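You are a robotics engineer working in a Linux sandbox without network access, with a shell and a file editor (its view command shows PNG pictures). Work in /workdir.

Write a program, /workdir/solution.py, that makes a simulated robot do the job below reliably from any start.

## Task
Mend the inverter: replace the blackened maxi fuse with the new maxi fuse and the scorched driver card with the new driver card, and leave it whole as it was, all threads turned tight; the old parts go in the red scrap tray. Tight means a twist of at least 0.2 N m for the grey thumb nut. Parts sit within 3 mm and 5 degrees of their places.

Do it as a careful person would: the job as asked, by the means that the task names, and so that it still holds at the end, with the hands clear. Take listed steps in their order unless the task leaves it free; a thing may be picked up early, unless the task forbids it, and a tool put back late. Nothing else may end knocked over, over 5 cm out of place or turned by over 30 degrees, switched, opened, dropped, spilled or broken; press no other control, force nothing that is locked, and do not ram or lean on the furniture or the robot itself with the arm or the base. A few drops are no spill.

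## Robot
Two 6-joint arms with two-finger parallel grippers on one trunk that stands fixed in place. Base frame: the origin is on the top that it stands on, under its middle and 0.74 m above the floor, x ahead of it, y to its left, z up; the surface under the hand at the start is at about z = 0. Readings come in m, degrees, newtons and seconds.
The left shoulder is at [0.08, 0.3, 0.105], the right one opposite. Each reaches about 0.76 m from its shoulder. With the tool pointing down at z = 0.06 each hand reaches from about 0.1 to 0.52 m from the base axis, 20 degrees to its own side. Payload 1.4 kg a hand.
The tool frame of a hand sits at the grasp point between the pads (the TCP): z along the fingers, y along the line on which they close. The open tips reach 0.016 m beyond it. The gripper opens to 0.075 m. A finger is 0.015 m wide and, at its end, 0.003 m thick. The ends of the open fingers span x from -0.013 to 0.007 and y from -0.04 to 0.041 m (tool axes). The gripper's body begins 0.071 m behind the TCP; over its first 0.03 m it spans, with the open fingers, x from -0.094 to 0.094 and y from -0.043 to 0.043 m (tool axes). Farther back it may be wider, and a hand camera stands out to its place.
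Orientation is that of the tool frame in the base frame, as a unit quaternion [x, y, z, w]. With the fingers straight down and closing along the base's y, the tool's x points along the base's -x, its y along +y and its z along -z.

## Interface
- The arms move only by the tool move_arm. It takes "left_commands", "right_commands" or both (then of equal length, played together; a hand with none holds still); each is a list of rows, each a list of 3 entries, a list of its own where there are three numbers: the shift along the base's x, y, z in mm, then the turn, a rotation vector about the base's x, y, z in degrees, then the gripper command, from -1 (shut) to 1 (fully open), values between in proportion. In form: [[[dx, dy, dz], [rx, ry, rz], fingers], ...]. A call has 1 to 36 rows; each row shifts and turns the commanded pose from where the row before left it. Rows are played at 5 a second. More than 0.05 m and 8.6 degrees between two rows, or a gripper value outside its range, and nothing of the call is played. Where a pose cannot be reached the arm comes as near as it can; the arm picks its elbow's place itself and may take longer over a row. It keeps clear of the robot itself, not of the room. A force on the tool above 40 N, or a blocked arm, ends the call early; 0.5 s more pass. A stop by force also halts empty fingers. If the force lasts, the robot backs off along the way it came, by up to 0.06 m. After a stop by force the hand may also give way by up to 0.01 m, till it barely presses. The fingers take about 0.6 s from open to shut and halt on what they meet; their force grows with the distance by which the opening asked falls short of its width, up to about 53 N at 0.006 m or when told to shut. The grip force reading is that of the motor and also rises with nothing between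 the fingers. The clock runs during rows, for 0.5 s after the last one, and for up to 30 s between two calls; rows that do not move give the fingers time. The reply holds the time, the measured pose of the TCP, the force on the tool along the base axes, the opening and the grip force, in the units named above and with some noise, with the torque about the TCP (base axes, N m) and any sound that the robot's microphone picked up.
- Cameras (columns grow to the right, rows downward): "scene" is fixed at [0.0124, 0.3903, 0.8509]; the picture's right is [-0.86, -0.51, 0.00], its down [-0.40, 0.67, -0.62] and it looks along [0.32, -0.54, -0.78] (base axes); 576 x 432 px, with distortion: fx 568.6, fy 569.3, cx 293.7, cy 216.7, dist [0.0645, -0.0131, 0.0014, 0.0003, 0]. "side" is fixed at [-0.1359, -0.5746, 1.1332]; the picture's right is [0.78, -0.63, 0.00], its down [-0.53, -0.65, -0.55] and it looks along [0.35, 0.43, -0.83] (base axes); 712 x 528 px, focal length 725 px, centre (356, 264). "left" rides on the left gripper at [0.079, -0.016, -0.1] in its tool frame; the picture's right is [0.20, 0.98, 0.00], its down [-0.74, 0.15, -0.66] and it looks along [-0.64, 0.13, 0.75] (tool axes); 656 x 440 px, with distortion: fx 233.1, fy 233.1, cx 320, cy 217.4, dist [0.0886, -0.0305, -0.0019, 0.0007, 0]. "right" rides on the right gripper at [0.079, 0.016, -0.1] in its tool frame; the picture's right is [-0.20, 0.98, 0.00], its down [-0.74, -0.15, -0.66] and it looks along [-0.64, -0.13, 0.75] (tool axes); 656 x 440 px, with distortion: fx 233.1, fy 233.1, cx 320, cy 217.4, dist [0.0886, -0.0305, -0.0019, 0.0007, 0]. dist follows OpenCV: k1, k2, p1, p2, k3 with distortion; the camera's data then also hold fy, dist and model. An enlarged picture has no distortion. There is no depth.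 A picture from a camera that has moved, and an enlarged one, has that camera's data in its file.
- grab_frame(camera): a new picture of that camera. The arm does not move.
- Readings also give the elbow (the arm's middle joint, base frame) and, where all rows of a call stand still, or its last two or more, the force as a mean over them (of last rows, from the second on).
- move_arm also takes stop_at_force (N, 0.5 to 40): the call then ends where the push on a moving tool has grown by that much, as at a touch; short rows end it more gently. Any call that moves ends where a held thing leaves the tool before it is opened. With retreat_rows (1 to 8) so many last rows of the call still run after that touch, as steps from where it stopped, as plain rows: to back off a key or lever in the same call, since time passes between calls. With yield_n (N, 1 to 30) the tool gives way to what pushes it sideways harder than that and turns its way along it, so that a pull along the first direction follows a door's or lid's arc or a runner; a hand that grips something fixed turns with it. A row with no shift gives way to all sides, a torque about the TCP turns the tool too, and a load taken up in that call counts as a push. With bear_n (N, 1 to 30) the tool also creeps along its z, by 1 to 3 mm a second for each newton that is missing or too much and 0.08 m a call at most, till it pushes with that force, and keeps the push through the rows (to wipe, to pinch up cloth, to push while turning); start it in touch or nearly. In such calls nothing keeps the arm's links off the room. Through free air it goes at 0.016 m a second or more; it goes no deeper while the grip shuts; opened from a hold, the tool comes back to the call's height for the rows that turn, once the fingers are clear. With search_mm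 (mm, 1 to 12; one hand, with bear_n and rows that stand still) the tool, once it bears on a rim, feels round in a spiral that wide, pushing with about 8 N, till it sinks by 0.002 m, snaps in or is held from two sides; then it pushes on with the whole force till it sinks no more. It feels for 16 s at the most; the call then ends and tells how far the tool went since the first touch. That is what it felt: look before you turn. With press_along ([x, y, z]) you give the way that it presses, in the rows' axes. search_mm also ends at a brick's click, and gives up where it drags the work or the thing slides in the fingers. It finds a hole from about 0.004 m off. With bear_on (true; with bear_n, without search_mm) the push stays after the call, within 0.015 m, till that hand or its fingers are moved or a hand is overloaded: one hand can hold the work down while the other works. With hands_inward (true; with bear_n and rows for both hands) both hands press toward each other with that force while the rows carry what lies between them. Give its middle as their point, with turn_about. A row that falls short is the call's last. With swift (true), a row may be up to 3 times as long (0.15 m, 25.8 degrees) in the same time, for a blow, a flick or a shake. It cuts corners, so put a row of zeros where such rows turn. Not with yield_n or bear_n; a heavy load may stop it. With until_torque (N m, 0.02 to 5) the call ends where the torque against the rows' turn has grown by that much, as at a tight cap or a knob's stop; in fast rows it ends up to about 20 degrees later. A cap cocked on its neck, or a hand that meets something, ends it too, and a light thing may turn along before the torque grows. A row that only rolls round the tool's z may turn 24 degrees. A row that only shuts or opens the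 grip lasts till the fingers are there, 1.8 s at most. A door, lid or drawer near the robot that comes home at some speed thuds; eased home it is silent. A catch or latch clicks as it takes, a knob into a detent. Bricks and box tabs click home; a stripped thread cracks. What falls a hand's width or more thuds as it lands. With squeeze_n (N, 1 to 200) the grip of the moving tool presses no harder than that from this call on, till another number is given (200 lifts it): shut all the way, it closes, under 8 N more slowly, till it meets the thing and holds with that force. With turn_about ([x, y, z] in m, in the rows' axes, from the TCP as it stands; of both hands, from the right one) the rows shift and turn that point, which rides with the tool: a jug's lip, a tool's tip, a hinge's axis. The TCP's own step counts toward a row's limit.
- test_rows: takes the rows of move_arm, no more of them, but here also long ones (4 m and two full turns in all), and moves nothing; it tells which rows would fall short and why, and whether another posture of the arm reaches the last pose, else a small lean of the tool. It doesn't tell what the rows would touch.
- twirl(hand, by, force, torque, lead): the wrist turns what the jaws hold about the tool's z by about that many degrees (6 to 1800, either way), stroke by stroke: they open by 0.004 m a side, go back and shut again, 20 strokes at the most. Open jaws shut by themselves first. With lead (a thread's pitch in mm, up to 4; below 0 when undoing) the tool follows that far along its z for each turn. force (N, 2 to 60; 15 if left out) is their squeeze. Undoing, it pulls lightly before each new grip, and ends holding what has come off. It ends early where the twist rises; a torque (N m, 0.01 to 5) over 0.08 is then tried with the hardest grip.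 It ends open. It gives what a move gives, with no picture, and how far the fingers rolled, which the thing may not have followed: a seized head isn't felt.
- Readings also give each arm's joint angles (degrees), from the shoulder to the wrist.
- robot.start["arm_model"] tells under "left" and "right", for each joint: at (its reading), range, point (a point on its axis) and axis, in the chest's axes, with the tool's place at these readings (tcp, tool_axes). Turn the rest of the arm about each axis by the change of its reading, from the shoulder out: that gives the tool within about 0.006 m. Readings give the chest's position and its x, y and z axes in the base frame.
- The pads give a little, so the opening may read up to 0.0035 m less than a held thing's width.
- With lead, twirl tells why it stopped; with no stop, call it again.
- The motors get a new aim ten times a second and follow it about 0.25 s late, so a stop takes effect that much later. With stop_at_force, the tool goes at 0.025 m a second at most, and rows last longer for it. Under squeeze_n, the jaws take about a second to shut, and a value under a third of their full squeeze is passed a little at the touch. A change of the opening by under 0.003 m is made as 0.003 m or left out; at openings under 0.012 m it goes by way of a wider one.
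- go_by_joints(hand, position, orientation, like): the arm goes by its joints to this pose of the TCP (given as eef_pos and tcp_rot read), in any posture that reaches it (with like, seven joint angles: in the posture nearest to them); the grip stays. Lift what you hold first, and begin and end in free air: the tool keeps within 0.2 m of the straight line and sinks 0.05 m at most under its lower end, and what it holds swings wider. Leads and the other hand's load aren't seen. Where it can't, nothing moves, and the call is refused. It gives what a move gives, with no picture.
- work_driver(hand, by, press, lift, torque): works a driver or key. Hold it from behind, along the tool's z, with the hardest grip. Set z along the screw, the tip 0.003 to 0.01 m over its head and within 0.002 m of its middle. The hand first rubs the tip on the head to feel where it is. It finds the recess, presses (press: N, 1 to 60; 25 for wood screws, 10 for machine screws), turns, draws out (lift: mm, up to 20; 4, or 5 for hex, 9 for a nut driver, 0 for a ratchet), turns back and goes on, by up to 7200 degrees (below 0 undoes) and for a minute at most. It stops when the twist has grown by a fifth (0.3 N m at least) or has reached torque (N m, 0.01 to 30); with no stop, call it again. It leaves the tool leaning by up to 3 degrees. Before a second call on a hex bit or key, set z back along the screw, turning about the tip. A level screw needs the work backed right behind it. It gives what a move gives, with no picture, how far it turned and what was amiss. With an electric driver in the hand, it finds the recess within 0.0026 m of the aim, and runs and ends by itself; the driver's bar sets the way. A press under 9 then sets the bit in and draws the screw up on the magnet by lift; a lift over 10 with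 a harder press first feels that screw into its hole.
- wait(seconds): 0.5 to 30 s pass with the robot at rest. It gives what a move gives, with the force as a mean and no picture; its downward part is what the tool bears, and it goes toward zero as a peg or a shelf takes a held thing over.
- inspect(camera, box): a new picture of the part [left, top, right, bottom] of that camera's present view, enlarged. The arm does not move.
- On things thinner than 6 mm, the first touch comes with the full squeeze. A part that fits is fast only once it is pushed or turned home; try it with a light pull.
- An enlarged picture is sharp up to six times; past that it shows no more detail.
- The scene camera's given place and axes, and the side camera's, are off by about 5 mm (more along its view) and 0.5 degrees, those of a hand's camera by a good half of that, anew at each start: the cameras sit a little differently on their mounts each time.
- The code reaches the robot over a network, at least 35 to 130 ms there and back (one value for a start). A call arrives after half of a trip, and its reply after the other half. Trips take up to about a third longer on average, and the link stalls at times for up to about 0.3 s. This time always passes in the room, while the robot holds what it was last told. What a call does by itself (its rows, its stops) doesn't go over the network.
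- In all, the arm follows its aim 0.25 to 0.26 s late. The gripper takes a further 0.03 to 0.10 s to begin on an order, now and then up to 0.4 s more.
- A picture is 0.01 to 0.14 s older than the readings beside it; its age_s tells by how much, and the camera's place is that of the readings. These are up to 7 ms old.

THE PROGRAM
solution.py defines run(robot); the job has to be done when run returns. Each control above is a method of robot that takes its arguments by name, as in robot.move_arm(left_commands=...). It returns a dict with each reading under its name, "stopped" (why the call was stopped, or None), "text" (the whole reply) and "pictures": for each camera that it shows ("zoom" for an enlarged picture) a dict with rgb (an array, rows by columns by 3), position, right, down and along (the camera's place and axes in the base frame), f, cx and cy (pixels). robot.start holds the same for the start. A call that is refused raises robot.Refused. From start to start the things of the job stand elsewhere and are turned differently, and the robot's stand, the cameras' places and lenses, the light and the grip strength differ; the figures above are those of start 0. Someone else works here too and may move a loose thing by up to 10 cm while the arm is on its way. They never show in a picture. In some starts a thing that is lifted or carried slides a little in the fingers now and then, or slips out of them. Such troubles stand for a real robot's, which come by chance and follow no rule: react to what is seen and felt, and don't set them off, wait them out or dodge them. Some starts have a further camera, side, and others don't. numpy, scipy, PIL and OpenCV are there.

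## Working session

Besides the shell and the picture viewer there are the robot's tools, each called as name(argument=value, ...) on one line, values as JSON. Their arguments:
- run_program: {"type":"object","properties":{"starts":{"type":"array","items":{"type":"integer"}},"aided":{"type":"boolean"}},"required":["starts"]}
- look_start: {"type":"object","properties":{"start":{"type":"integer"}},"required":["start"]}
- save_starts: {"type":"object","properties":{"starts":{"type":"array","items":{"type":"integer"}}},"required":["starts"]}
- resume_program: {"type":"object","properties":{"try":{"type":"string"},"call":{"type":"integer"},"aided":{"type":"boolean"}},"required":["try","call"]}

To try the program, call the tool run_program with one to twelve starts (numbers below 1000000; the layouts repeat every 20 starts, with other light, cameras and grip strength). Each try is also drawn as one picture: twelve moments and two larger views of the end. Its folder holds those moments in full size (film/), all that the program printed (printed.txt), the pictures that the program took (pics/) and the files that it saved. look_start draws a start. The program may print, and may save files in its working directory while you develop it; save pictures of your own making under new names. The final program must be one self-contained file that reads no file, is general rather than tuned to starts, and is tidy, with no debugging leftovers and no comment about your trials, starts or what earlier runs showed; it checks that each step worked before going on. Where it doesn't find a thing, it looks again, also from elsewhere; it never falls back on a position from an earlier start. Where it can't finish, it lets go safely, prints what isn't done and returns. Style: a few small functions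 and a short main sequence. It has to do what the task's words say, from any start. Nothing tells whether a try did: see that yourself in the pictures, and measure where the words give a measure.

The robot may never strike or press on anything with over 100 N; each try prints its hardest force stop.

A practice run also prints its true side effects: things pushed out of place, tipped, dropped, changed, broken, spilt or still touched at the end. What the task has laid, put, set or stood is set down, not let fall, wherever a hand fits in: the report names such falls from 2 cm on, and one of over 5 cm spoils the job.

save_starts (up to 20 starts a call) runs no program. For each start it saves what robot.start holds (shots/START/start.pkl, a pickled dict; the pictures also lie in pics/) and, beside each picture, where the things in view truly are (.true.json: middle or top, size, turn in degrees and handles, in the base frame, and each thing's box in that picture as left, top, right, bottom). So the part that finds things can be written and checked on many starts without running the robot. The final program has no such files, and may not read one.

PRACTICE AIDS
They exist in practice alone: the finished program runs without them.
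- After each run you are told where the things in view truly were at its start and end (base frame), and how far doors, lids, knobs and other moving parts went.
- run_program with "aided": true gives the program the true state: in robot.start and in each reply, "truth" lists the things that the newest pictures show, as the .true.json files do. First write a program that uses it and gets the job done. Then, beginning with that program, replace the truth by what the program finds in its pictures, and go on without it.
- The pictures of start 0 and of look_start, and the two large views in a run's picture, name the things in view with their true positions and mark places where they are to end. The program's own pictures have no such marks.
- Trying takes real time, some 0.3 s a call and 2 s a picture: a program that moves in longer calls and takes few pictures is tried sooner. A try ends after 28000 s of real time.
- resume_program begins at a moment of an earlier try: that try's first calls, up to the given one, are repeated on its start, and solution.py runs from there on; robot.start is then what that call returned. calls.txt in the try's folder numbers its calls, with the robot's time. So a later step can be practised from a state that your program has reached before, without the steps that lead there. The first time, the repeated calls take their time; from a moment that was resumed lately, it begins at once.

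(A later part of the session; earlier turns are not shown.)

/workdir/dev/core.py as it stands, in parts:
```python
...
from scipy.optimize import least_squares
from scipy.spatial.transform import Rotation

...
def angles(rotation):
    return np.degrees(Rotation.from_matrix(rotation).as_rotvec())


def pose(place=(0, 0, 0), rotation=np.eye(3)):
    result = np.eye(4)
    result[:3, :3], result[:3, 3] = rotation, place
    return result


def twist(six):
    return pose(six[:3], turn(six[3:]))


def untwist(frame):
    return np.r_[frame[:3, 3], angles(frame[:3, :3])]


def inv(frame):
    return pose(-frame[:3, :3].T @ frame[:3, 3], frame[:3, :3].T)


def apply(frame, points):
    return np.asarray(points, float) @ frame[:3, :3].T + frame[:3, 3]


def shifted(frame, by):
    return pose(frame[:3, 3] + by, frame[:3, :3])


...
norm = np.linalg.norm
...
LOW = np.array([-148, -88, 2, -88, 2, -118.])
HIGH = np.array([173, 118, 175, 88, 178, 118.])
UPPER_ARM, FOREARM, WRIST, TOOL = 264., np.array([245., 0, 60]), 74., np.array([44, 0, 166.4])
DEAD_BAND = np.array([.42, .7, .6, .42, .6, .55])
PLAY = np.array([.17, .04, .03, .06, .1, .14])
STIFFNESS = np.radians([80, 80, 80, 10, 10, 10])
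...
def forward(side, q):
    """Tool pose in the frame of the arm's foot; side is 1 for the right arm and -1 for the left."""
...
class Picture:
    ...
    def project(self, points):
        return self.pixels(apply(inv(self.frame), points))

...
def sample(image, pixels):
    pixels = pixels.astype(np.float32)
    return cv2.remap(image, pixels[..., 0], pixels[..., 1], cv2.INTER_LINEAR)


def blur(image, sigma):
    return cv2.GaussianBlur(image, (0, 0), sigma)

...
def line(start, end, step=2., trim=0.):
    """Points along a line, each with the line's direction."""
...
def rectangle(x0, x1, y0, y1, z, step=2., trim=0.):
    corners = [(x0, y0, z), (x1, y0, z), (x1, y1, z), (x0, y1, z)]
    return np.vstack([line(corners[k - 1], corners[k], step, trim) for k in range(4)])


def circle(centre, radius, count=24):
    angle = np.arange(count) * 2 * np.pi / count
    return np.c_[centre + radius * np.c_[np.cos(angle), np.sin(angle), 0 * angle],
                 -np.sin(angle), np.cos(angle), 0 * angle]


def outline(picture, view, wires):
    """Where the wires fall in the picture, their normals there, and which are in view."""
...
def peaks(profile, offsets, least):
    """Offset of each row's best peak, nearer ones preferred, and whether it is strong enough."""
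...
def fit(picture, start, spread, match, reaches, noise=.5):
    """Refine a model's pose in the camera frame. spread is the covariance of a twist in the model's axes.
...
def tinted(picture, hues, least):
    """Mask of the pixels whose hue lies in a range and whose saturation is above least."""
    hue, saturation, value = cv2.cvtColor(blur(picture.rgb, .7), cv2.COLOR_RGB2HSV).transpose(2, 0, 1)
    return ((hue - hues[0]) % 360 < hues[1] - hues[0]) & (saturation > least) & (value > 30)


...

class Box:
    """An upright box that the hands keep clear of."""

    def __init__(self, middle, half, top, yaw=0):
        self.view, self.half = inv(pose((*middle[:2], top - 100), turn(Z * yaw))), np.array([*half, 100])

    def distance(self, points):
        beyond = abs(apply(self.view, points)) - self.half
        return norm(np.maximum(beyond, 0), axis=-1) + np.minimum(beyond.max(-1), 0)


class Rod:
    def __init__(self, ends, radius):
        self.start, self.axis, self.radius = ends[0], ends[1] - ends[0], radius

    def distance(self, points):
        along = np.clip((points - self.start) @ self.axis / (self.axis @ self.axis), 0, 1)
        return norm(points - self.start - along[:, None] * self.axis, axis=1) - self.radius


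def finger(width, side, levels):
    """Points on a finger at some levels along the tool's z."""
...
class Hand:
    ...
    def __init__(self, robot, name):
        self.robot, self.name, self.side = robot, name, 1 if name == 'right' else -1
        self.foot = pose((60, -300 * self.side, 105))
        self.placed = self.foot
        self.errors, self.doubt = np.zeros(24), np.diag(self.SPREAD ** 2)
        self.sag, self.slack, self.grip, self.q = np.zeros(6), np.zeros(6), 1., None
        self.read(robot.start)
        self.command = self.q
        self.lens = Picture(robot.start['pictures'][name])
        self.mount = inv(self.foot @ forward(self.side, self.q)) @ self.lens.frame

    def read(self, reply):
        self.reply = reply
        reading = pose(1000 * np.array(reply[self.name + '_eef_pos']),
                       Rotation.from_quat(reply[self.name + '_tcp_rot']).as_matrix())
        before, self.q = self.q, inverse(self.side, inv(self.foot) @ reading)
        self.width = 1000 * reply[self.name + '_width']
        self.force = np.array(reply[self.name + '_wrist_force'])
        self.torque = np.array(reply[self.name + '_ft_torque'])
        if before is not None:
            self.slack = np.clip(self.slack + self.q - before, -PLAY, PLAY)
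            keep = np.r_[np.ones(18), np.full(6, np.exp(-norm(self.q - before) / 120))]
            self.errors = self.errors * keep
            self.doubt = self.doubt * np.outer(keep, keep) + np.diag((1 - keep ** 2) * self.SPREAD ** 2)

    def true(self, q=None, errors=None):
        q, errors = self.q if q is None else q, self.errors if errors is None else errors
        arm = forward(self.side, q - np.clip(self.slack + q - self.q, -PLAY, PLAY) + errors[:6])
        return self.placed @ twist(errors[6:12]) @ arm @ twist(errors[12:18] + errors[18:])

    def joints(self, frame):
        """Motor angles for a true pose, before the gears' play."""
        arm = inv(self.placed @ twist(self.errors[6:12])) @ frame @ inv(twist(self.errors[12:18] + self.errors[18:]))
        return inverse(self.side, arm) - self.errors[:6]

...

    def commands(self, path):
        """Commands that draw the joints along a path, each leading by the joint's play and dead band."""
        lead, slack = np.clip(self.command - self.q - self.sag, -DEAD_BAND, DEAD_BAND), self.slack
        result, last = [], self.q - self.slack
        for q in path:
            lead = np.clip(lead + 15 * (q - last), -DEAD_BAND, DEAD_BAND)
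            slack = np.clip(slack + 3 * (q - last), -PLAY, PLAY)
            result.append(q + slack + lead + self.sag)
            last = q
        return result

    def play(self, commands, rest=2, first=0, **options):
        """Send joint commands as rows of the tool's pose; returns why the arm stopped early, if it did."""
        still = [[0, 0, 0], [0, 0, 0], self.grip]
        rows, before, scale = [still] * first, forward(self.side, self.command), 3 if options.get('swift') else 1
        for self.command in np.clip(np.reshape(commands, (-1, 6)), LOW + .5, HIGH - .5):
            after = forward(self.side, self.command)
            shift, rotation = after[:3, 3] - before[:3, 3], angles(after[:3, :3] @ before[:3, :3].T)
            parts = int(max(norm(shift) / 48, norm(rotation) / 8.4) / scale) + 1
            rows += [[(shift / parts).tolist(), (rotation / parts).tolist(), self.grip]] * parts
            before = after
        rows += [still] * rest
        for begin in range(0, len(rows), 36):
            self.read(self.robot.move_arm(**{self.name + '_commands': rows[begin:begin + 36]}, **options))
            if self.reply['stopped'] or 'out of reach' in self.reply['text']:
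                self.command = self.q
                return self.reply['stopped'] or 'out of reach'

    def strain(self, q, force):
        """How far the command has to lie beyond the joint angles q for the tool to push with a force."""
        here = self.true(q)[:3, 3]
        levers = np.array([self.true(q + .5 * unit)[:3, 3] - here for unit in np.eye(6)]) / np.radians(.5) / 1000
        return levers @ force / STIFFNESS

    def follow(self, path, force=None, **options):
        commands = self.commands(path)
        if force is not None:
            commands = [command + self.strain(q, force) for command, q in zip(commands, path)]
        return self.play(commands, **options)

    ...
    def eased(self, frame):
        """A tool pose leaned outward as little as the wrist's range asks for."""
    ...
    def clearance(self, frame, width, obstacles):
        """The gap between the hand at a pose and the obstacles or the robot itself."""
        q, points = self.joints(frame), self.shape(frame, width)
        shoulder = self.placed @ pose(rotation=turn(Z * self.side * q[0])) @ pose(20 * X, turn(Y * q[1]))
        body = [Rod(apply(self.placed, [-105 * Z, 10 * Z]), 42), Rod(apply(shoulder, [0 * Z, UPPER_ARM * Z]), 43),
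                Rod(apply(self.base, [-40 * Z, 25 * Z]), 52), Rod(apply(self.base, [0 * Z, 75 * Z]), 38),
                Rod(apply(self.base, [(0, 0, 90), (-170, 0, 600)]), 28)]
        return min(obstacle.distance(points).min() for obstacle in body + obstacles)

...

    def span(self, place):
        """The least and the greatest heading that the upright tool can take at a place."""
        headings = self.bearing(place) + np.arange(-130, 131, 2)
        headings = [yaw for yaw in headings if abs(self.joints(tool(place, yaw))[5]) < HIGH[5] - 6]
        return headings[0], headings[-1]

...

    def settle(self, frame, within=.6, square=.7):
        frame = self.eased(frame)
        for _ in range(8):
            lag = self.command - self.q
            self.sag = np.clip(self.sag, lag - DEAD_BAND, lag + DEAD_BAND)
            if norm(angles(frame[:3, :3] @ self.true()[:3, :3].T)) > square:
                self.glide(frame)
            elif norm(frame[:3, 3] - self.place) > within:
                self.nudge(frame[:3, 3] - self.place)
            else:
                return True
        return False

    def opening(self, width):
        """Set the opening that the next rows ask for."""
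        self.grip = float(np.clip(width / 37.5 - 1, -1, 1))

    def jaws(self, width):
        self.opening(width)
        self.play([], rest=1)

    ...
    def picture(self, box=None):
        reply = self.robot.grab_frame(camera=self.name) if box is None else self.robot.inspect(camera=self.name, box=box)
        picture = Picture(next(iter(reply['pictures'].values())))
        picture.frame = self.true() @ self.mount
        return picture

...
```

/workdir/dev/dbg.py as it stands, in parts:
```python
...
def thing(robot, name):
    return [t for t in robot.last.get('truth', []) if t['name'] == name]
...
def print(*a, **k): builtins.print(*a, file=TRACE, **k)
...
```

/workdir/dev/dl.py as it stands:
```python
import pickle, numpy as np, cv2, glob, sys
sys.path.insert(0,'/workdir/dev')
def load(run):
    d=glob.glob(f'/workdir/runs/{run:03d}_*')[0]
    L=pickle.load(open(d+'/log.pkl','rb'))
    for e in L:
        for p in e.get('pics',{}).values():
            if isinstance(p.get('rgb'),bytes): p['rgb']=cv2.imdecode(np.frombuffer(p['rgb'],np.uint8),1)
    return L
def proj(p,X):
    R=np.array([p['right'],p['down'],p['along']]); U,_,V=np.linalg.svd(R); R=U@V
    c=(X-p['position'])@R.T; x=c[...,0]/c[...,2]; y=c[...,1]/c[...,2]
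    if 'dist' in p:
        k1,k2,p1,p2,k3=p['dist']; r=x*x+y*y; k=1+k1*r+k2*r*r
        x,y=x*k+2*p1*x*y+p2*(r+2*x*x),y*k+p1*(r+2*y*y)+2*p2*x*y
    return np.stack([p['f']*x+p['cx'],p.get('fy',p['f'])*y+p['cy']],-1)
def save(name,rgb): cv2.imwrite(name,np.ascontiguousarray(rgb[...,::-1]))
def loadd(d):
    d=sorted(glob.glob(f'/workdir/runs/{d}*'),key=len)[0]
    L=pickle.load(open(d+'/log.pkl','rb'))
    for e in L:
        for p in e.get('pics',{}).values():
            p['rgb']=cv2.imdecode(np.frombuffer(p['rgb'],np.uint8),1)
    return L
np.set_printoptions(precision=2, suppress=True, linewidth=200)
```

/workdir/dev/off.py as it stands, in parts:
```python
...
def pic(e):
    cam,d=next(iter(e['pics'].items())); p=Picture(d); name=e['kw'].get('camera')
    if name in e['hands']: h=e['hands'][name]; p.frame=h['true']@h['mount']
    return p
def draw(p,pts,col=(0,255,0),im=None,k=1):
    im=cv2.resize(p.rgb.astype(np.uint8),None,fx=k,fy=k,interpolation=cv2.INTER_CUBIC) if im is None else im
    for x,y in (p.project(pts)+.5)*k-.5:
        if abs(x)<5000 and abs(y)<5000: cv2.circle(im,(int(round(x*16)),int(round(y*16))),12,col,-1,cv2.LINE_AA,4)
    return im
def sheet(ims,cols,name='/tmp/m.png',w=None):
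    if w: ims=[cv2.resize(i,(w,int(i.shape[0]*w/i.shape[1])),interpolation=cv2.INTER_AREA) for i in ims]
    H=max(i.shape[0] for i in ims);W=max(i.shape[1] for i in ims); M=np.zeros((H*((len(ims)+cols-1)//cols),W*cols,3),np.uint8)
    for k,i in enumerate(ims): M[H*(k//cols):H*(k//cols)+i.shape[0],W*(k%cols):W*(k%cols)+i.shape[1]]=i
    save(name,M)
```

View /tmp/m.png

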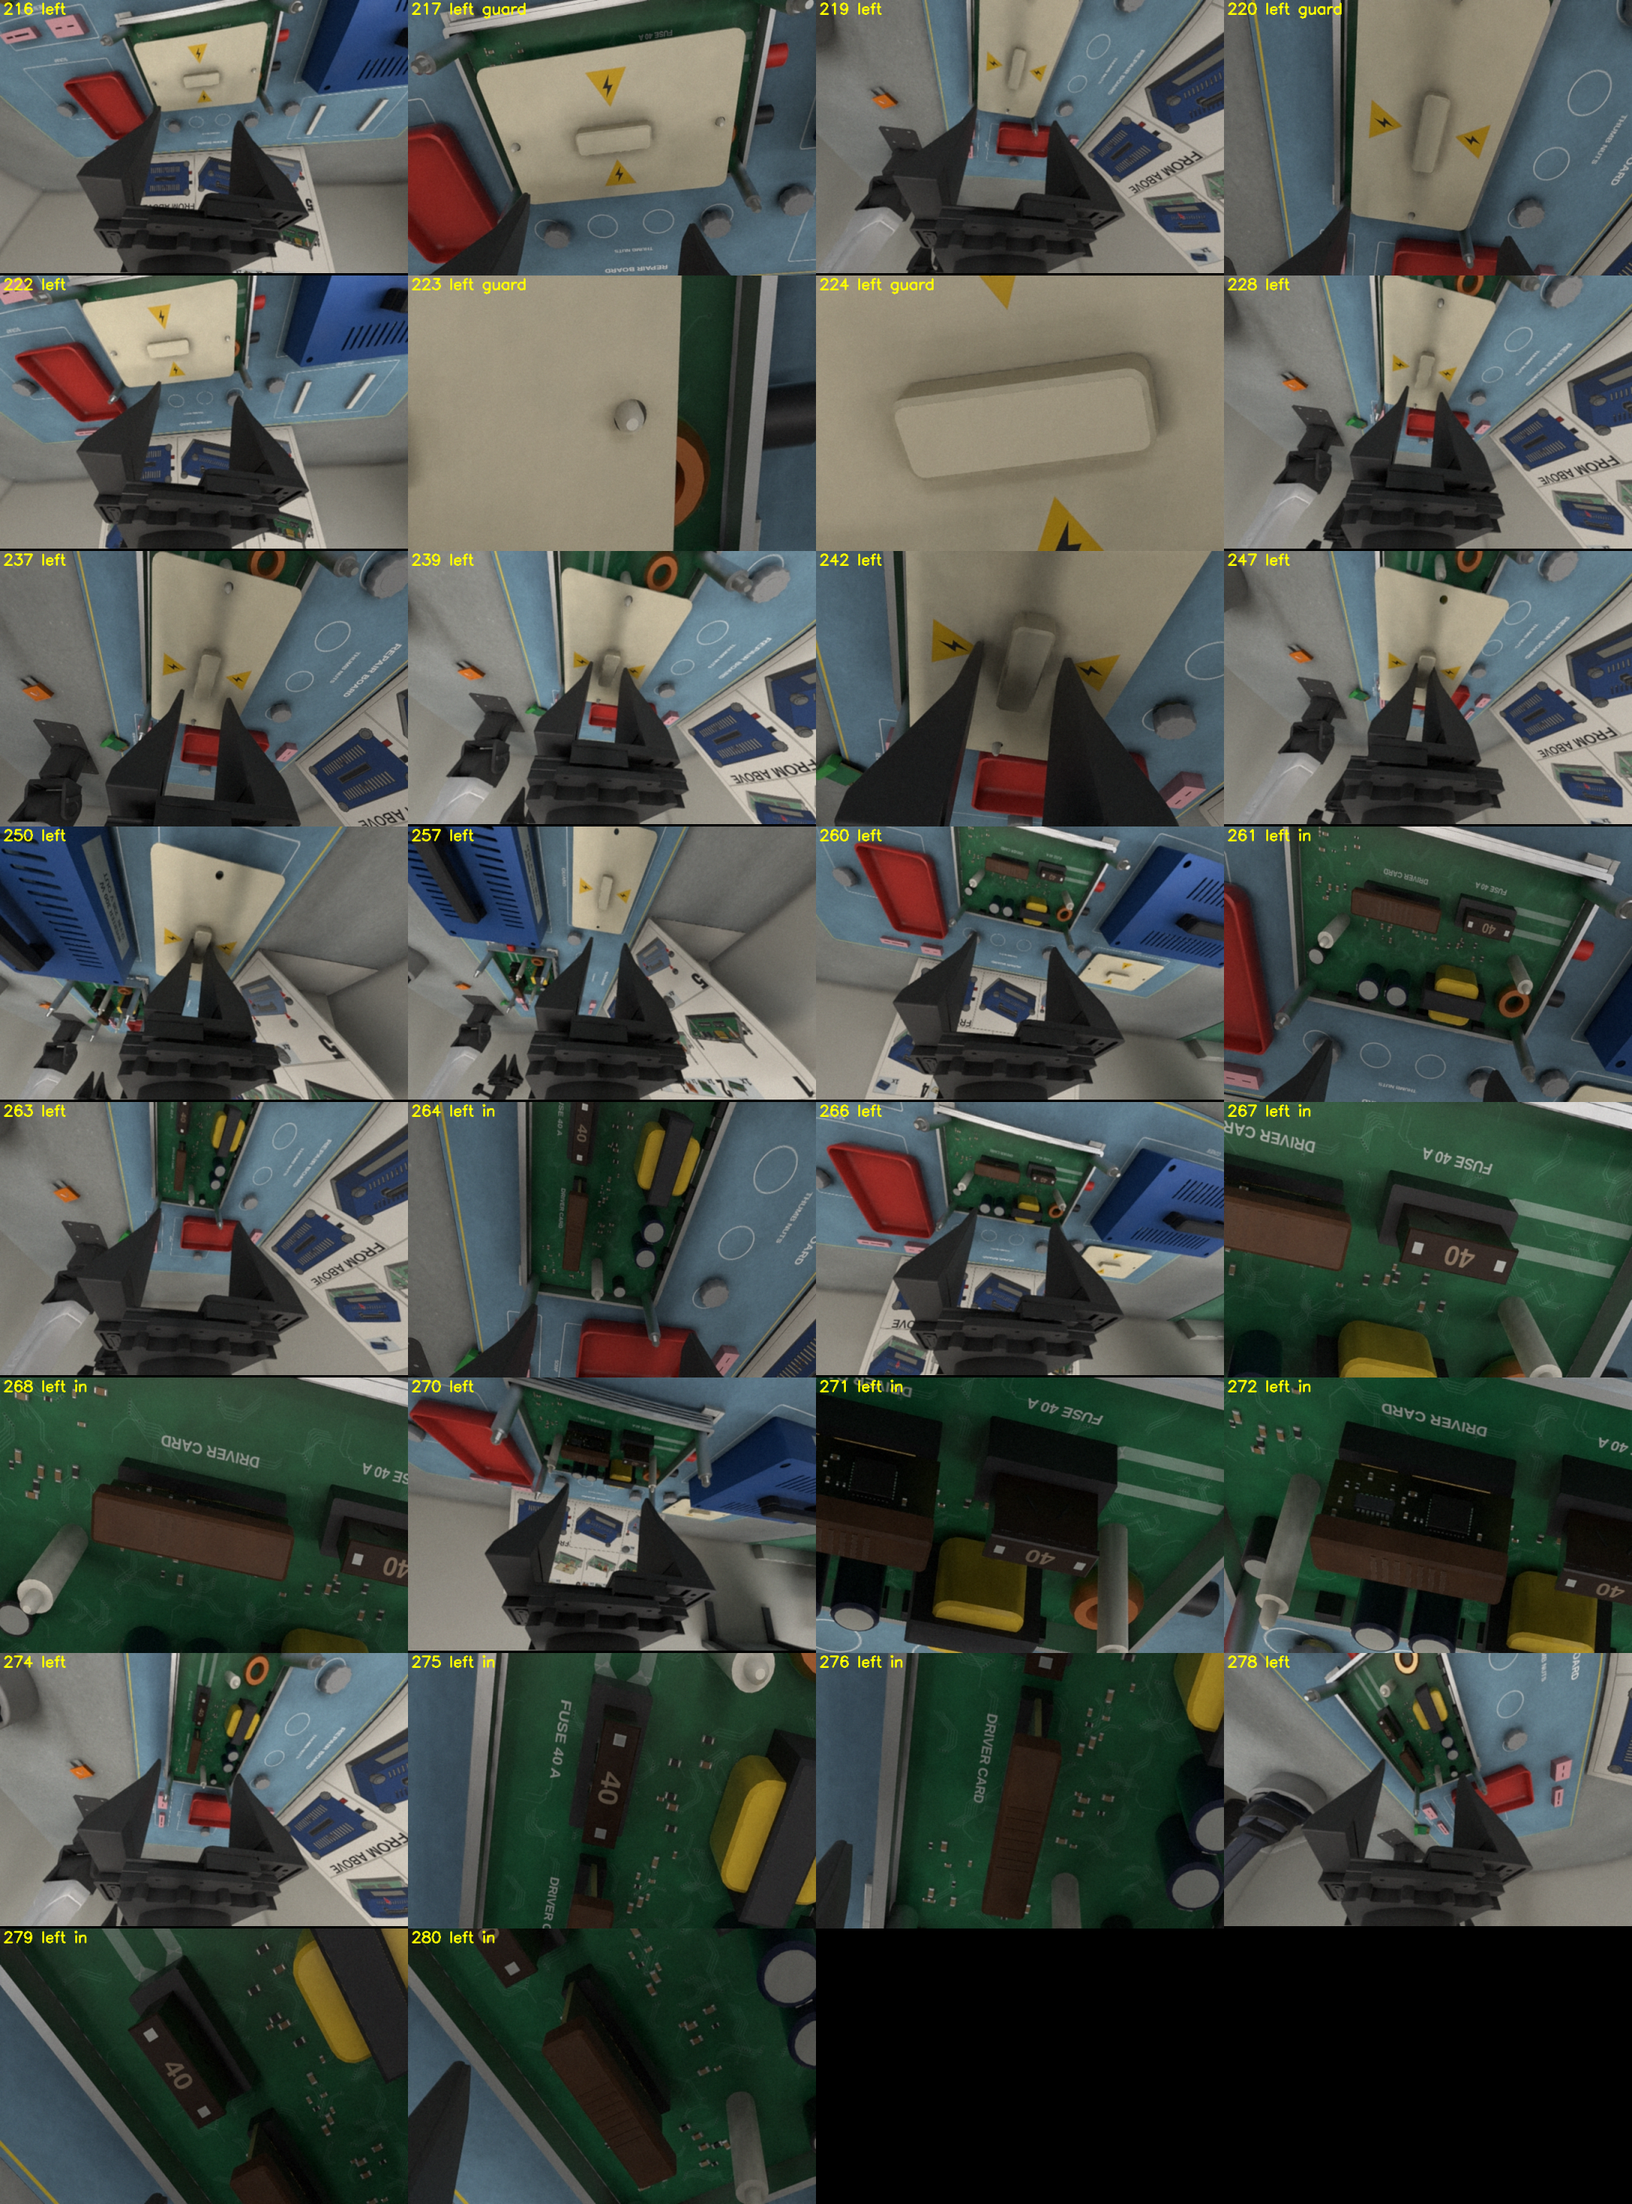

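```bash
cd /workdir; cp dev/core.py dev/core_old.py; python3 - <<'E'
s=open('dev/core.py').read()
s=s.replace("from scipy.spatial.transform import Rotation","from scipy.spatial import ConvexHull\nfrom scipy.spatial.transform import Rotation")
s=s.replace("DEAD_BAND = np.array([.42, .7, .6, .42, .6, .55])","DEAD_BAND = np.outer([-1, 1], [.38, .8, .65, .52, .6, .6])")
a=s.index("class Box:"); b=s.index("class Rod:")
s=s[:a]+'''class Solid:
    """The convex hull of some points."""

    def __init__(self, points):
        planes = np.unique(ConvexHull(points).equations.round(4), axis=0)
        self.points, self.normals, self.offsets = points, planes[:, :3].T, planes[:, 3]

    def distance(self, points):
        return (points @ self.normals + self.offsets).max(-1)

    def hides(self, points, eye):
        slopes = (eye - points) @ self.normals + 1e-9
        crossings = -(points @ self.normals + self.offsets + .2) / slopes
        return np.where(slopes < 0, crossings, 0).max(1) < np.where(slopes > 0, crossings, 1).min(1)


def block(x, y, top, bottom):
    """The corners of an upright block with these half sides: first those of its top, then those of its bottom."""
    return np.array([(a * x, b * y, z) for z in (top, bottom) for a, b in ((1, 1), (-1, 1), (-1, -1), (1, -1))], float)


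def box(middle, half, top):
    return Solid(block(*half, top, -100) + (*middle[:2], 0))


'''+s[b:]
s=s.replace("self.sag, self.slack, self.grip, self.q = np.zeros(6), np.zeros(6), 1., None","self.band, self.slack, self.grip, self.q = DEAD_BAND, np.zeros(6), 1., None")
s=s.replace('''            self.errors = self.errors * keep
''','''            self.errors = self.errors * keep
            self.band = DEAD_BAND + (self.band - DEAD_BAND) * keep[-1]
''')
a=s.index("    def commands(self, path):"); b=s.index("    def strain(self")
s=s[:a]+'''    def commands(self, path):
        """Commands that draw the joints along a path, each leading by the joint's play and dead band."""
        lead, slack, last, result = self.command - self.q, self.slack, self.q - self.slack, []
        for q in path:
            lead = np.clip(lead + 15 * (q - last), *self.band)
            slack = np.clip(slack + 3 * (q - last), -PLAY, PLAY)
            result.append(q + slack + lead)
            last = q
        return result

    def play(self, commands, rest=2, first=0, **options):
        """Send joint commands as rows of the tool's pose; returns why the arm stopped early, if it did."""
        still = [[0, 0, 0], [0, 0, 0], self.grip]
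        rows, before, scale = [still] * first, forward(self.side, self.command), 3 if options.get('swift') else 1
        for self.command in np.clip(np.reshape(commands, (-1, 6)), LOW + .5, HIGH - .5):
            after = forward(self.side, self.command)
            shift, rotation = after[:3, 3] - before[:3, 3], angles(after[:3, :3] @ before[:3, :3].T)
            parts = int(max(norm(shift) / 48, norm(rotation) / 8.4) / scale) + 1
            rows += [[(shift / parts).tolist(), (rotation / parts).tolist(), self.grip]] * parts
            before = after
        rows += [still] * rest
        for begin in range(0, len(rows), 36):
            self.read(self.robot.move_arm(**{self.name + '_commands': rows[begin:begin + 36]}, **options))
            stopped = self.reply['stopped'] or 'out of reach' in self.reply['text']
            if stopped:
                self.relax()
                return stopped

    def relax(self):
        """Make the arm's command the pose that it has."""
        self.command, reading = self.q, self.foot @ forward(self.side, self.q)
        try:
            self.read(self.robot.go_by_joints(hand=self.name, position=(reading[:3, 3] / 1000).tolist(),
                                              orientation=Rotation.from_matrix(reading[:3, :3]).as_quat().tolist()))
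        except self.robot.Refused:
            pass

'''+s[b:]
a=s.index("    def span(self, place):"); b=s.index("    def opening(self")
s=s[:a]+'''    def settle(self, frame, within=.6, square=.7):
        """Come to rest at a pose in free air, learning on the way how far each joint trails its command."""
        frame = self.eased(frame)
        for _ in range(7):
            before, links, miss = self.q, self.q - self.slack, frame[:3, 3] - self.place
            if norm(angles(frame[:3, :3] @ self.true()[:3, :3].T)) > square:
                change = self.joints(frame) - links
            elif norm(miss) > within:
                levers = self.levers(self.q)[:3]
                change = np.r_[np.linalg.solve(levers.T, miss), 0, 0, 0]
                change[:3] *= abs(change[:3]) * norm(levers, axis=1) > .25
            else:
                return True
            if self.follow([links + change]):
                break
            lag = self.command - self.q + .1 * np.sign(change) * (abs(self.q - before) < .02)
            self.band = np.clip(np.where([change < -.02, change > .02], lag, self.band), DEAD_BAND - 1.2, DEAD_BAND + 1.2)
        return False

'''+s[b:]
a=s.index("    def strain(self"); b=s.index("    def follow(self")
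s=s[:a]+'''    def levers(self, q):
        """How far the tool goes for a degree of each joint."""
        links = [self.true(q + unit)[:3, 3] - self.true(q - unit)[:3, 3] for unit in np.eye(6)]
        return np.array(links) / 2 / (1 - PLAY)[:, None]

    def strain(self, q, force):
        """How far the command has to lie beyond the joint angles q for the tool to push with a force."""
        return np.degrees(self.levers(q)) @ force / 1000 / STIFFNESS

'''+s[b:]
s=s.replace("25 * Z]), 52)","25 * Z]), 60)").replace("75 * Z]), 38)","75 * Z]), 46)")
open('dev/core.py','w').write(s)
E
export PYTHONPATH=$PYTHONPATH:/workdir/dev; python3 - <<'E'
from off import *
ims=[]
for run,ns in (('016_start25',(42,51,54,118,127,130,145,151)),('016_start31',(55,64,67)),('016_start22',(105,))):
    L={e['n']:e for e in loadd(run)}
    for n in ns:
        e=L[n]; im=next(iter(e['pics'].values()))['rgb'].copy(); cv2.putText(im,f"{run[-2:]} {e['n']} {e['kw'].get('camera')} {e['tag']}",(5,22),0,.8,(255,255,0),2); ims.append(im)
sheet(ims,3,w=620)
E
```

```text
(no output)
```

View /tmp/m.png

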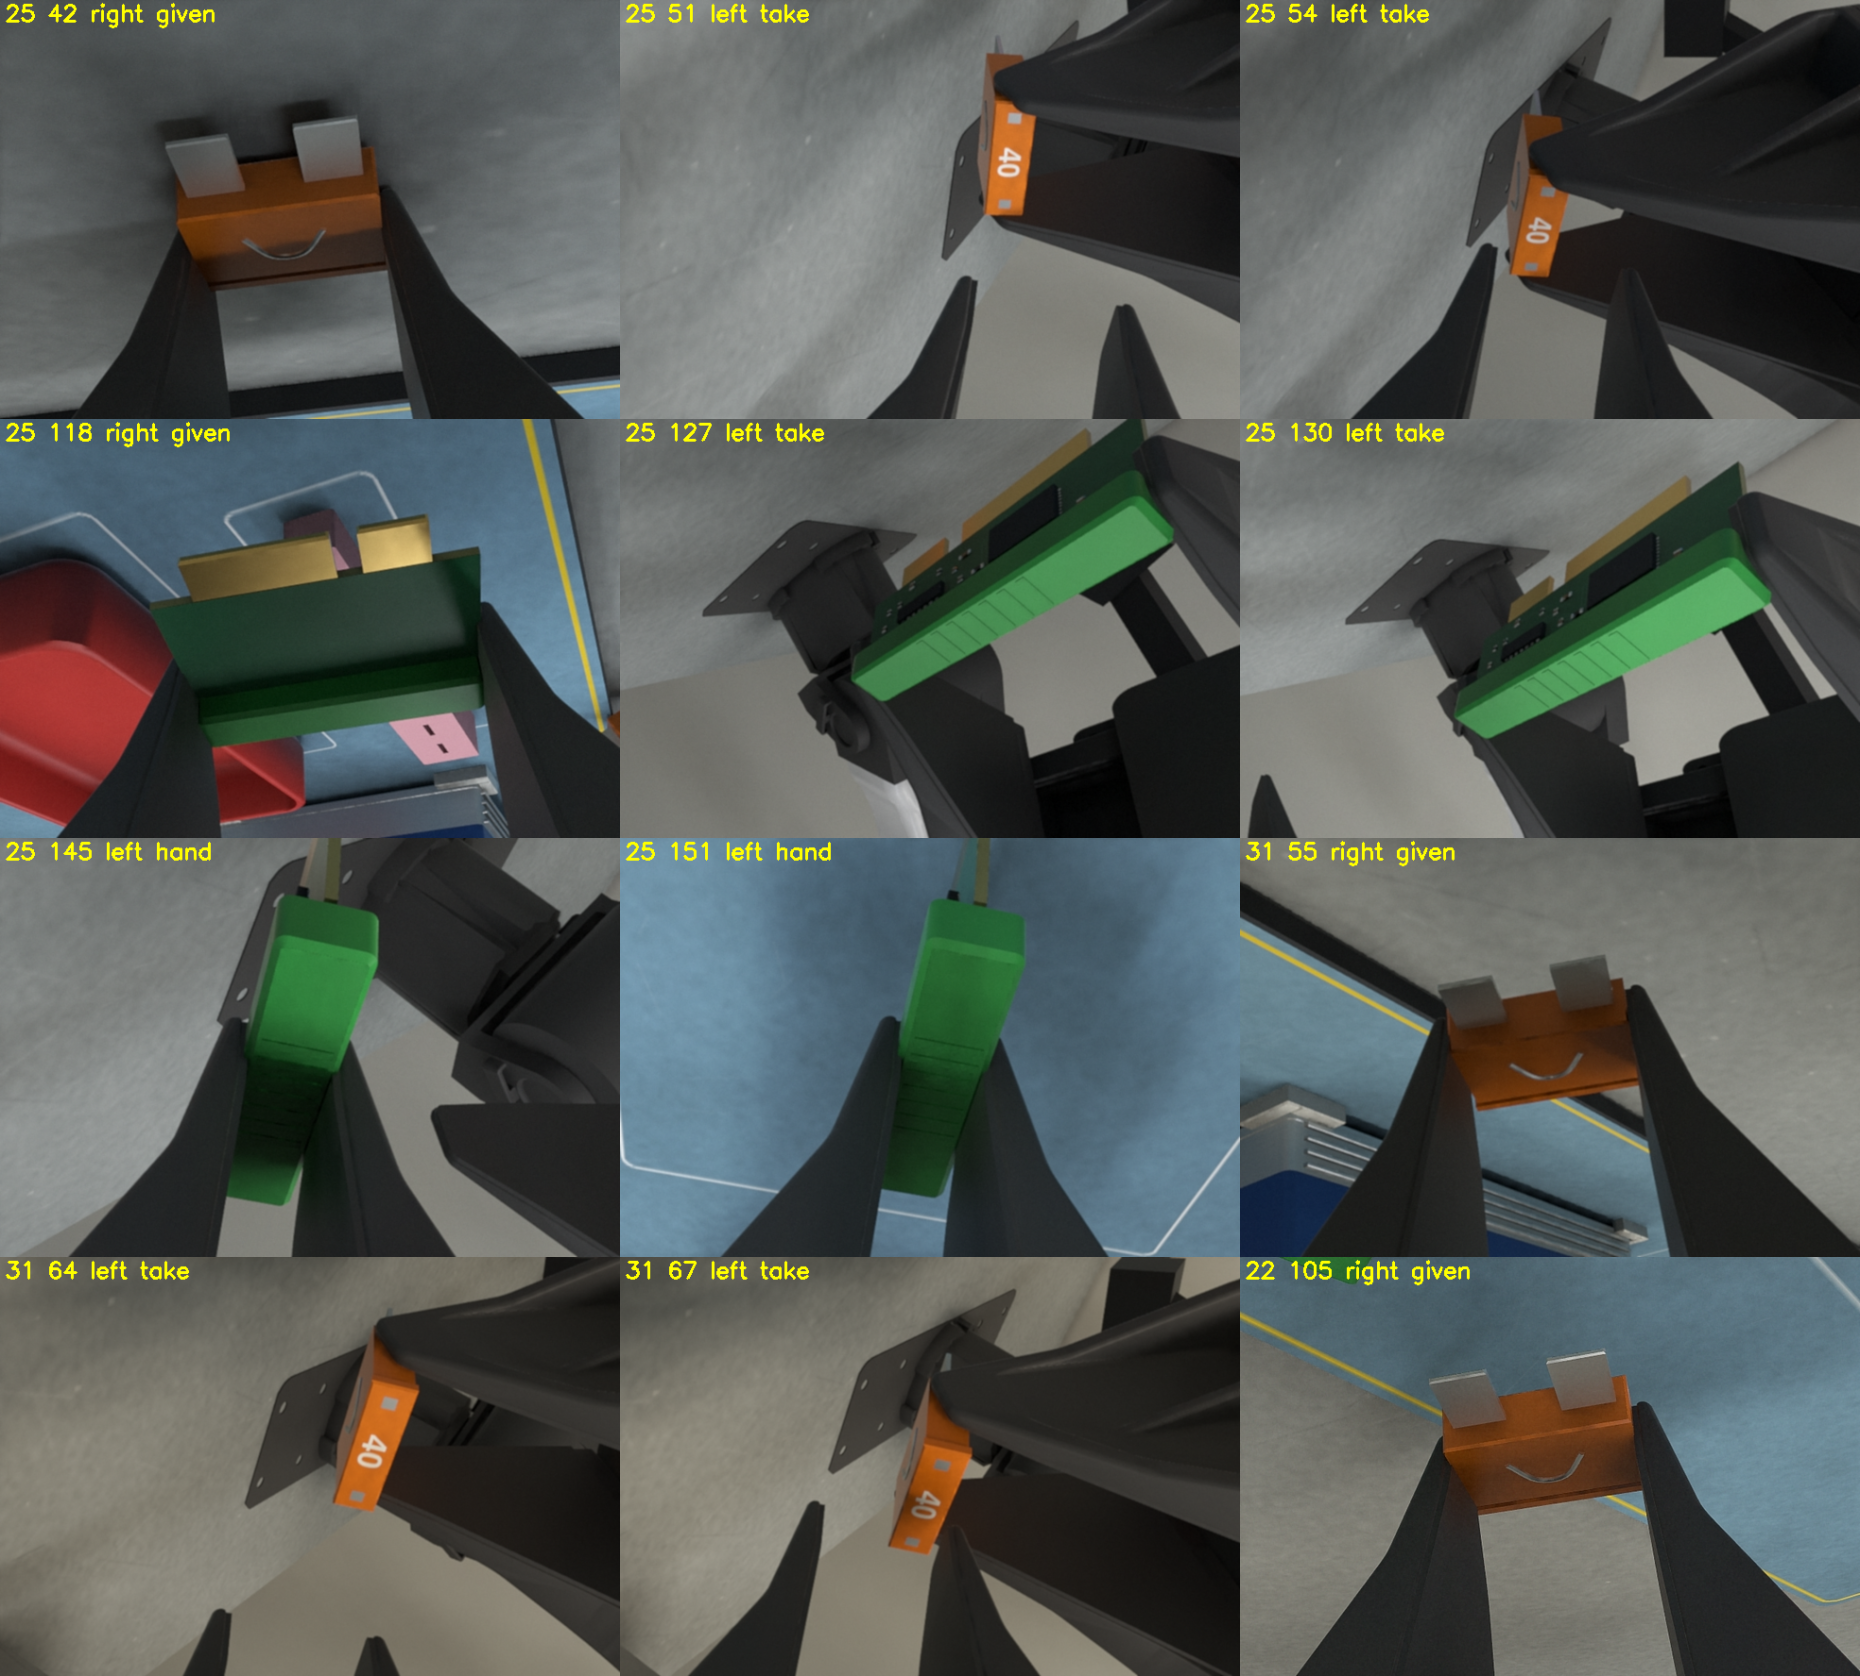

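```bash
cd /workdir; cat > dev/things.py <<'E'

# ---------------------------------------------------------------- the things


def prism(radius, top, bottom, sides=12):
    return np.vstack([circle((0, 0, z), radius, sides)[:, :3] for z in (top, bottom)])


def edges(corners, step):
    """The wires of a block or prism."""
    top, bottom = np.split(corners, 2)
    return np.vstack([line(start, end, step, .35 * step) for k in range(len(top))
                      for start, end in ((top[k - 1], top[k]), (bottom[k - 1], bottom[k]), (top[k], bottom[k]))])


class Thing:
    """A loose thing. Its frame is at the middle of its top, and has the inverter's axes where it belongs.

    body lists the blocks that have its colour, trim the other blocks, and marks the wires of what is drawn on it.
    """

    def __init__(self, name, colour, seat, body, trim=(), marks=(), step=1.):
        self.name, self.colour, self.seat = name, colour, pose(seat)
        self.body, self.trim = [Solid(corners) for corners in body], [Solid(corners) for corners in trim]
        self.wires = np.vstack([edges(corners, step) for corners in (*body, *trim)] + list(marks))
        self.outer = np.arange(len(self.wires)) < sum(len(edges(corners, step)) for corners in body)
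        self.points = np.vstack([*body, *trim])
        self.size, self.middle = np.ptp(self.points, axis=0), (np.vstack(body).min(0) + np.vstack(body).max(0)) / 2
        self.frame = self.seat

    @property
    def place(self):
        return apply(self.frame, self.middle)

    def distance(self, points):
        return np.min([solid.distance(apply(inv(self.frame), points)) for solid in self.body + self.trim], 0)

    def silhouette(self, picture, view, solids=None):
        shape = np.zeros(picture.rgb.shape[:2], np.float32)
        for solid in self.body if solids is None else solids:
            cv2.fillConvexPoly(shape, cv2.convexHull(np.int32(16 * picture.pixels(apply(view, solid.points)))), 1, shift=4)
        return shape

    def refine(self, picture, frame, spread, screens=(), reaches=(24, 12, 6, 4, 3)):
        """Fit the outline to the thing's colour, then all wires to edges; returns the pose and the share that agrees."""
        colour, smooth = blur(self.colour(picture).astype(np.float32), 1), np.log(blur(picture.rgb, 1) + 30)

        def match(view, reach):
            pixels, normals, seen = outline(picture, view, self.wires)
            for solid in (*self.body, *self.trim, *screens):
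                seen &= ~solid.hides(self.wires[:, :3], inv(view)[:3, 3])
            inner = sample(self.silhouette(picture, view), pixels[:, None] + normals[:, None] * [[-2], [2]])
            side = (inner[:, 0] - inner[:, 1]).round() * self.outer
            offsets, match.total = np.arange(-reach, reach + .1, .5), seen.sum()
            across = pixels[:, None] + normals[:, None] * offsets[:, None]
            profile = -np.gradient(sample(colour, across), axis=1) * side[:, None]
            if reach < 5:
                plausible = (side == 0) | (profile.max(1) > .03)
                profile = 3 * norm(np.gradient(sample(smooth, across), axis=1), axis=2) * plausible[:, None]
            offset, strong = peaks(profile, offsets, .06)
            return self.wires[seen & strong, :3], (pixels + normals * offset[:, None])[seen & strong], normals[seen & strong]

        change, _, count = fit(picture, inv(picture.frame) @ frame, np.diag(np.square(spread)), match, reaches, 1)
        return frame @ twist(change), count / max(match.total, 20)

    def track(self, picture, frame, spread, fingers=()):
        """The pose at which the thing is seen near an expected one, and the share of its wires that agree."""
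        screens, found = [Solid(apply(inv(frame), points)) for points in fingers], []
        colour, away = np.pad(self.colour(picture).astype(np.float32) - .3, 200), apply(frame, self.middle) - picture.frame[:3, 3]
        for deeper in np.linspace(-1.5, 1.5, 5) * max(spread[:3]) if max(spread[:3]) > 4 else [0]:
            start = shifted(frame, deeper * away / norm(away))
            view = inv(picture.frame) @ start
            shape = self.silhouette(picture, view) * (1 - .7 * self.silhouette(picture, view, screens))
            shift = np.array(cv2.minMaxLoc(cv2.matchTemplate(colour, blur(shape, 3), cv2.TM_CCORR))[3]) - 200
            shift = picture.frame[:3, :2] @ (shift * apply(view, self.middle)[2] / picture.focal)
            found += [self.refine(picture, shifted(start, shift), spread, screens, reaches) for reaches in ((24, 12, 6, 4, 3), (8, 4, 3, 3))]
        return max(found + [self.refine(picture, frame, spread, screens)], key=lambda entry: entry[1])


def hue(low, high, least=.33):
    return lambda picture: tinted(picture, (low, high), least)


FUSE = Thing('fuse', hue(14, 40), (-23.5, 30, 54), [block(4.45, 14.6, 0, -2.9), block(4.25, 14.05, -.1, -21.5)],
             [block(.5, 4, -21, -34) + y * Y for y in (-8, 8)], [rectangle(-1.25, 1.25, y - 1.25, y + 1.25, 0, .8) for y in (-10, 10)])
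CARD = Thing('card', hue(95, 165), (-21.5, -24, 61), [block(5.7, 24.8, -.3, -8.7), block(.6, 25.2, -8, -32.2)],
             [block(.7, half, -32, -40) + y * Y for y, half in ((-13, 5), (7, 11))])
E
cat >> dev/off.py <<'E'
def overlay(th,p,frame,fingers=(),k=1,col=(0,255,255),im=None):
    eye=apply(inv(frame),p.frame[:3,3]); ok=np.ones(len(th.wires),bool)
    for s in (*th.body,*th.trim,*[Solid(apply(inv(frame),f)) for f in fingers]): ok&=~s.hides(th.wires[:,:3],eye)
    return draw(p,apply(frame,th.wires[ok,:3]),col,im,k)
def fingers_of(h): return [apply(h['true'],finger(h['width'],s,(16,8,-8,-30,-45))) for s in (-1,1)]
def crop(im,p,pt,half,k=1):
    c=(p.project(pt)*k).astype(int); im=np.pad(im,((half,half),(half,half),(0,0))); c=np.clip(c,0,p.size*k); return im[c[1]:c[1]+2*half,c[0]:c[0]+2*half].copy()
E
export PYTHONPATH=$PYTHONPATH:/workdir/dev; grep -n "held\|seen\|grip\|lie" runs/016_start25/trace.txt runs/016_start31/trace.txt runs/016_start22/trace.txt | cut -c1-200
```

```text
runs/016_start25/trace.txt:6:lie [-192.42 -135.11    3.57    3.19   94.93    0.53] 2.8482756236503866 42 [[-202.0, -148.0, 5.0, 88.0, 90]]
runs/016_start25/trace.txt:7:grip [-12.11   0.48 -20.66   1.19  60.01  -2.06] 43.2 29.2 True 5.0
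runs/016_start25/trace.txt:12:held [-2.52 -5.5   1.77 -0.1   4.56 -1.33] 0.48760330578512395
runs/016_start25/trace.txt:18:seen [-150.63  -68.48   73.35  -52.28  -58.24  -70.07] [ 16.55   7.41 -16.53  -0.09  -1.73  -1.24] 0.3473684210526316
runs/016_start25/trace.txt:21:seen [-140.47  -88.09   84.04  -53.03  -60.28  -70.55] [-1.7  -4.74 -8.38 -0.5  -2.59  0.25] 0.5296803652968036
runs/016_start25/trace.txt:30:lie [ -86.18 -276.52   14.45  -73.58  -57.1   -82.1 ] 2.90909067067233 127 [[-91.0, -297.0, 12.0, 167.0, 80]]
runs/016_start25/trace.txt:31:grip [  12.82   -0.2    -9.55 -105.33    0.83  145.06] 63.6 49.6 True 5.0
runs/016_start25/trace.txt:36:held [ 2.34 -1.58  3.33 -1.15 -0.31 -0.2 ] 0.6686046511627907
runs/016_start25/trace.txt:42:seen [-166.29  -85.71  105.96  -37.32  -44.46  -73.61] [18.16  0.23  2.14  0.57 -0.61  1.38] 0.7515527950310559
runs/016_start25/trace.txt:45:seen [-164.48  -94.55  121.87  -37.71  -44.73  -71.94] [-0.78 -0.92 -1.69 -0.05 -0.05 -0.06] 0.7951807228915663
runs/016_start31/trace.txt:6:lie [ -37.53 -181.25   12.79   53.91  -76.16   55.79] 2.820432268656217 116 [[-33.0, -165.0, 13.0, -19.0, 90]]
runs/016_start31/trace.txt:7:grip [ 12.02  -3.56 -16.68 -70.56 -70.19  68.33] 48.0 34.0 False 5.0
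runs/016_start31/trace.txt:14:lie [-166.98 -126.03    4.45  -50.58   79.46   49.62] 2.7900618583636176 112 [[-175.0, -142.0, 5.0, 155.0, 90]]
runs/016_start31/trace.txt:15:grip [-12.46  -0.11 -19.65  -0.3   64.74   0.47] 43.2 29.2 True 5.0
runs/016_start31/trace.txt:20:held [-0.44 -1.24 -1.4   1.27  1.35 -0.03] 0.625
runs/016_start31/trace.txt:26:seen [-155.11  -73.16  107.83  -43.24  -50.81  -72.78] [11.61  7.09 -8.71  0.7   0.31 -0.22] 0.6666666666666666
runs/016_start31/trace.txt:31:    hand_over(R, L, part, held); mark(robot, 'handed')
runs/016_start31/trace.txt:34:    print('seen', untwist(frame), untwist(inv(frame) @ seen), part.score); frame = seen
runs/016_start22/trace.txt:6:lie [-107.06 -173.82   12.19   29.27  -87.95   25.67] 2.921787471078628 159 [[-93.0, -164.0, 13.0, -56.0, 90]]
runs/016_start22/trace.txt:7:grip [  12.86    0.42  -11.47    1.62 -100.34    1.35] 43.2 29.2 False 5.0
runs/016_start22/trace.txt:13:lie [-107.5  -172.24   12.44   26.63  -87.52   27.29] 2.8787876403693 120 [[-94.0, -162.0, 13.0, -56.0, 90]]
runs/016_start22/trace.txt:14:grip [  12.88   -0.12  -11.17   -0.48 -101.67   -0.39] 43.2 29.2 False 5.0
runs/016_start22/trace.txt:21:lie [ -22.81 -318.39   12.36   16.26   90.87  -31.49] 2.876922838504498 116 [[-40.0, -310.0, 15.0, 59.0, 90]]
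runs/016_start22/trace.txt:22:grip [-12.24  -2.18 -19.75  -5.65  64.07   9.  ] 43.2 29.2 True 5.0
runs/016_start22/trace.txt:29:    held = take_lying(R, part, p, obs); JOB['held'] = held; mark(robot, 'picked')
runs/016_start22/trace.txt:31:    print('held', untwist(inv(frame) @ seen), part.score)
```

```bash
cd /workdir; export PYTHONPATH=$PYTHONPATH:/workdir/dev; cat > /tmp/t1.py <<'E'
from off import *
import time
exec(open('/workdir/dev/things.py').read())
ims=[]; rng=np.random.default_rng(0)
cases=[('016_start25',FUSE,42,[-12.11,0.48,-20.66,1.19,60.01,-2.06],(51,54)),('016_start25',CARD,118,[12.82,-0.2,-9.55,-105.33,0.83,145.06],(127,130)),
('016_start31',FUSE,55,[-12.46,-0.11,-19.65,-0.3,64.74,0.47],(64,67)),('016_start22',FUSE,105,[-12.24,-2.18,-19.75,-5.65,64.07,9.],())]
for run,th,n,g,takes in cases:
    L={e['n']:e for e in loadd(run)}; e=L[n]; p=pic(e); h=e['hands']['right']; held=inv(twist(np.array(g,float)))
    f=h['true']@held; f=shifted(f,-h['true'][:3,1]*apply(held,th.middle)[1]); t0=time.time()
    fr,sc=th.track(p,f,[3,2,3,4,6,4],fingers_of(h)); print(run,n,untwist(inv(f)@fr),sc,time.time()-t0); held=inv(h['true'])@fr; print('  held',untwist(held))
    ims.append(crop(overlay(th,p,fr,fingers_of(h),2),p,apply(fr,th.middle),350,2))
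    for m in takes:
        e=L[m]; p=pic(e); h=e['hands']['right']; f=h['true']@held; res=[]
        for k in range(6):
            D=pose(rng.normal(size=3)*6*(k>0)); t0=time.time(); fp=D@f@twist(np.r_[0,0,0,rng.normal(size=3)*2*(k>0)])
            fr,sc=th.track(p,fp,[10,10,10,3,3,3],[apply(fp@inv(f),q) for q in fingers_of(h)]); res.append(fr); print('   ',m,untwist(inv(f)@fr),'%.2f %.1f'%(sc,time.time()-t0))
        ims.append(crop(overlay(th,p,res[0],[apply(res[0]@inv(f),q) for q in fingers_of(h)],2),p,apply(res[0],th.middle),350,2))
sheet(ims,4,w=480)
E
python3 /tmp/t1.py
```

```text
016_start25 42 [ 5.19 -3.99  2.73  0.67 -7.51 -0.02] 0.5357142857142857 0.18577075004577637
  held [-11.54  -3.78  26.81  -0.45 -67.51   2.5 ]
    51 [-21.11  -3.33 -18.86  -0.57   5.33  -0.95] 0.65 0.5
    51 [-20.79  -3.77 -17.71  -0.98   5.36  -0.98] 0.64 0.6
    51 [-21.15  -3.26 -18.98  -0.6    5.33  -0.89] 0.65 0.5
    51 [-20.97  -4.02 -18.39   1.17   5.56  -1.15] 0.65 0.5
    51 [-21.2   -3.   -19.19  -1.22   5.23  -0.89] 0.64 0.5
    51 [-21.1   -3.36 -18.88  -0.42   5.39  -0.92] 0.65 0.6
    54 [-19.41  -1.81 -20.88   0.02   6.75   1.64] 0.36 0.5
    54 [-18.98  -3.68 -18.31   1.12   7.21   3.9 ] 0.28 0.5
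    54 [-18.44  -3.97 -17.26  -0.7    6.98   2.84] 0.27 0.6
    54 [-18.63  -4.1  -18.23   2.58   7.02   1.3 ] 0.32 0.7
    54 [-18.95  -3.52 -18.47   0.83   7.07   3.29] 0.30 0.6
    54 [-19.12  -2.97 -18.67  -1.04   6.99   4.18] 0.26 0.6
016_start25 118 [ 1.56  0.41  4.06 -1.34 -0.22 -1.15] 0.45646437994722955 0.16243577003479004
  held [  -9.46   -0.44   14.93  105.12    1.92 -145.38]
    127 [15.68  2.64  5.31 -0.42 -1.81  0.95] 0.67 0.6
    127 [15.93  2.4   5.02 -0.3  -1.68  1.  ] 0.72 0.6
    127 [15.9   2.42  5.06 -0.26 -1.69  1.03] 0.69 0.6
    127 [15.93  2.39  5.02 -0.26 -1.68  1.03] 0.72 0.5
    127 [15.93  2.4   5.02 -0.28 -1.68  1.03] 0.72 0.6
    127 [18.86  0.14  1.85  1.    0.25  1.77] 0.66 0.6
    130 [15.45  1.82  2.71 -0.74 -1.76  0.61] 0.69 0.7
    130 [17.7  -0.4   0.7   0.81  0.09  1.52] 0.69 0.6
    130 [17.68 -0.41  0.66  0.8   0.01  1.48] 0.71 0.6
    130 [12.85  4.98  5.42 -2.12 -3.37 -0.25] 0.67 0.7
    130 [17.73 -0.75  0.67  1.68  0.09  2.09] 0.64 0.7
    130 [12.9   4.81  5.35 -1.95 -3.35 -0.14] 0.66 0.7
016_start31 55 [-0.38 -0.01 -1.15 -0.99  0.37  1.21] 0.5533596837944664 0.15475916862487793
  held [-11.57  -0.01  18.82  -1.26 -64.36   0.05]
    64 [-10.67 -10.32  -3.84   0.61   1.12  -1.26] 0.70 0.6
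    64 [-10.62 -10.39  -3.73   0.59   1.23  -1.3 ] 0.69 0.6
    64 [-10.77  -9.57  -4.39  -0.93   1.12  -1.26] 0.67 0.6
    64 [-10.9   -9.26  -4.88  -0.57   0.99  -1.32] 0.66 0.6
    64 [-10.93  -9.23  -4.91  -0.57   0.89  -1.27] 0.66 0.5
    64 [-10.61 -10.88  -3.44   1.87   1.09  -1.36] 0.68 0.5
    67 [-11.56  -9.79  -4.31   1.33   0.67   5.03] 0.30 0.5
    67 [-11.45 -14.24   0.34  -2.16  -4.79  -0.5 ] 0.33 0.6
    67 [-11.32 -15.65   0.99   0.42  -4.73  -1.07] 0.31 0.7
    67 [-10.62 -18.75   4.31  -1.5   -4.2   -0.52] 0.29 0.6
    67 [-10.56 -13.8   -0.17  -1.02  -0.05   4.22] 0.29 0.6
    67 [-10.4  -14.73   0.08   1.79   0.28   3.99] 0.31 0.6
016_start22 105 [-0.15 -0.76 -6.39  1.34  1.07  8.83] 0.5860805860805861 0.1724867820739746
  held [ -6.75  -0.72  16.75   1.98 -63.29  -0.31]
```

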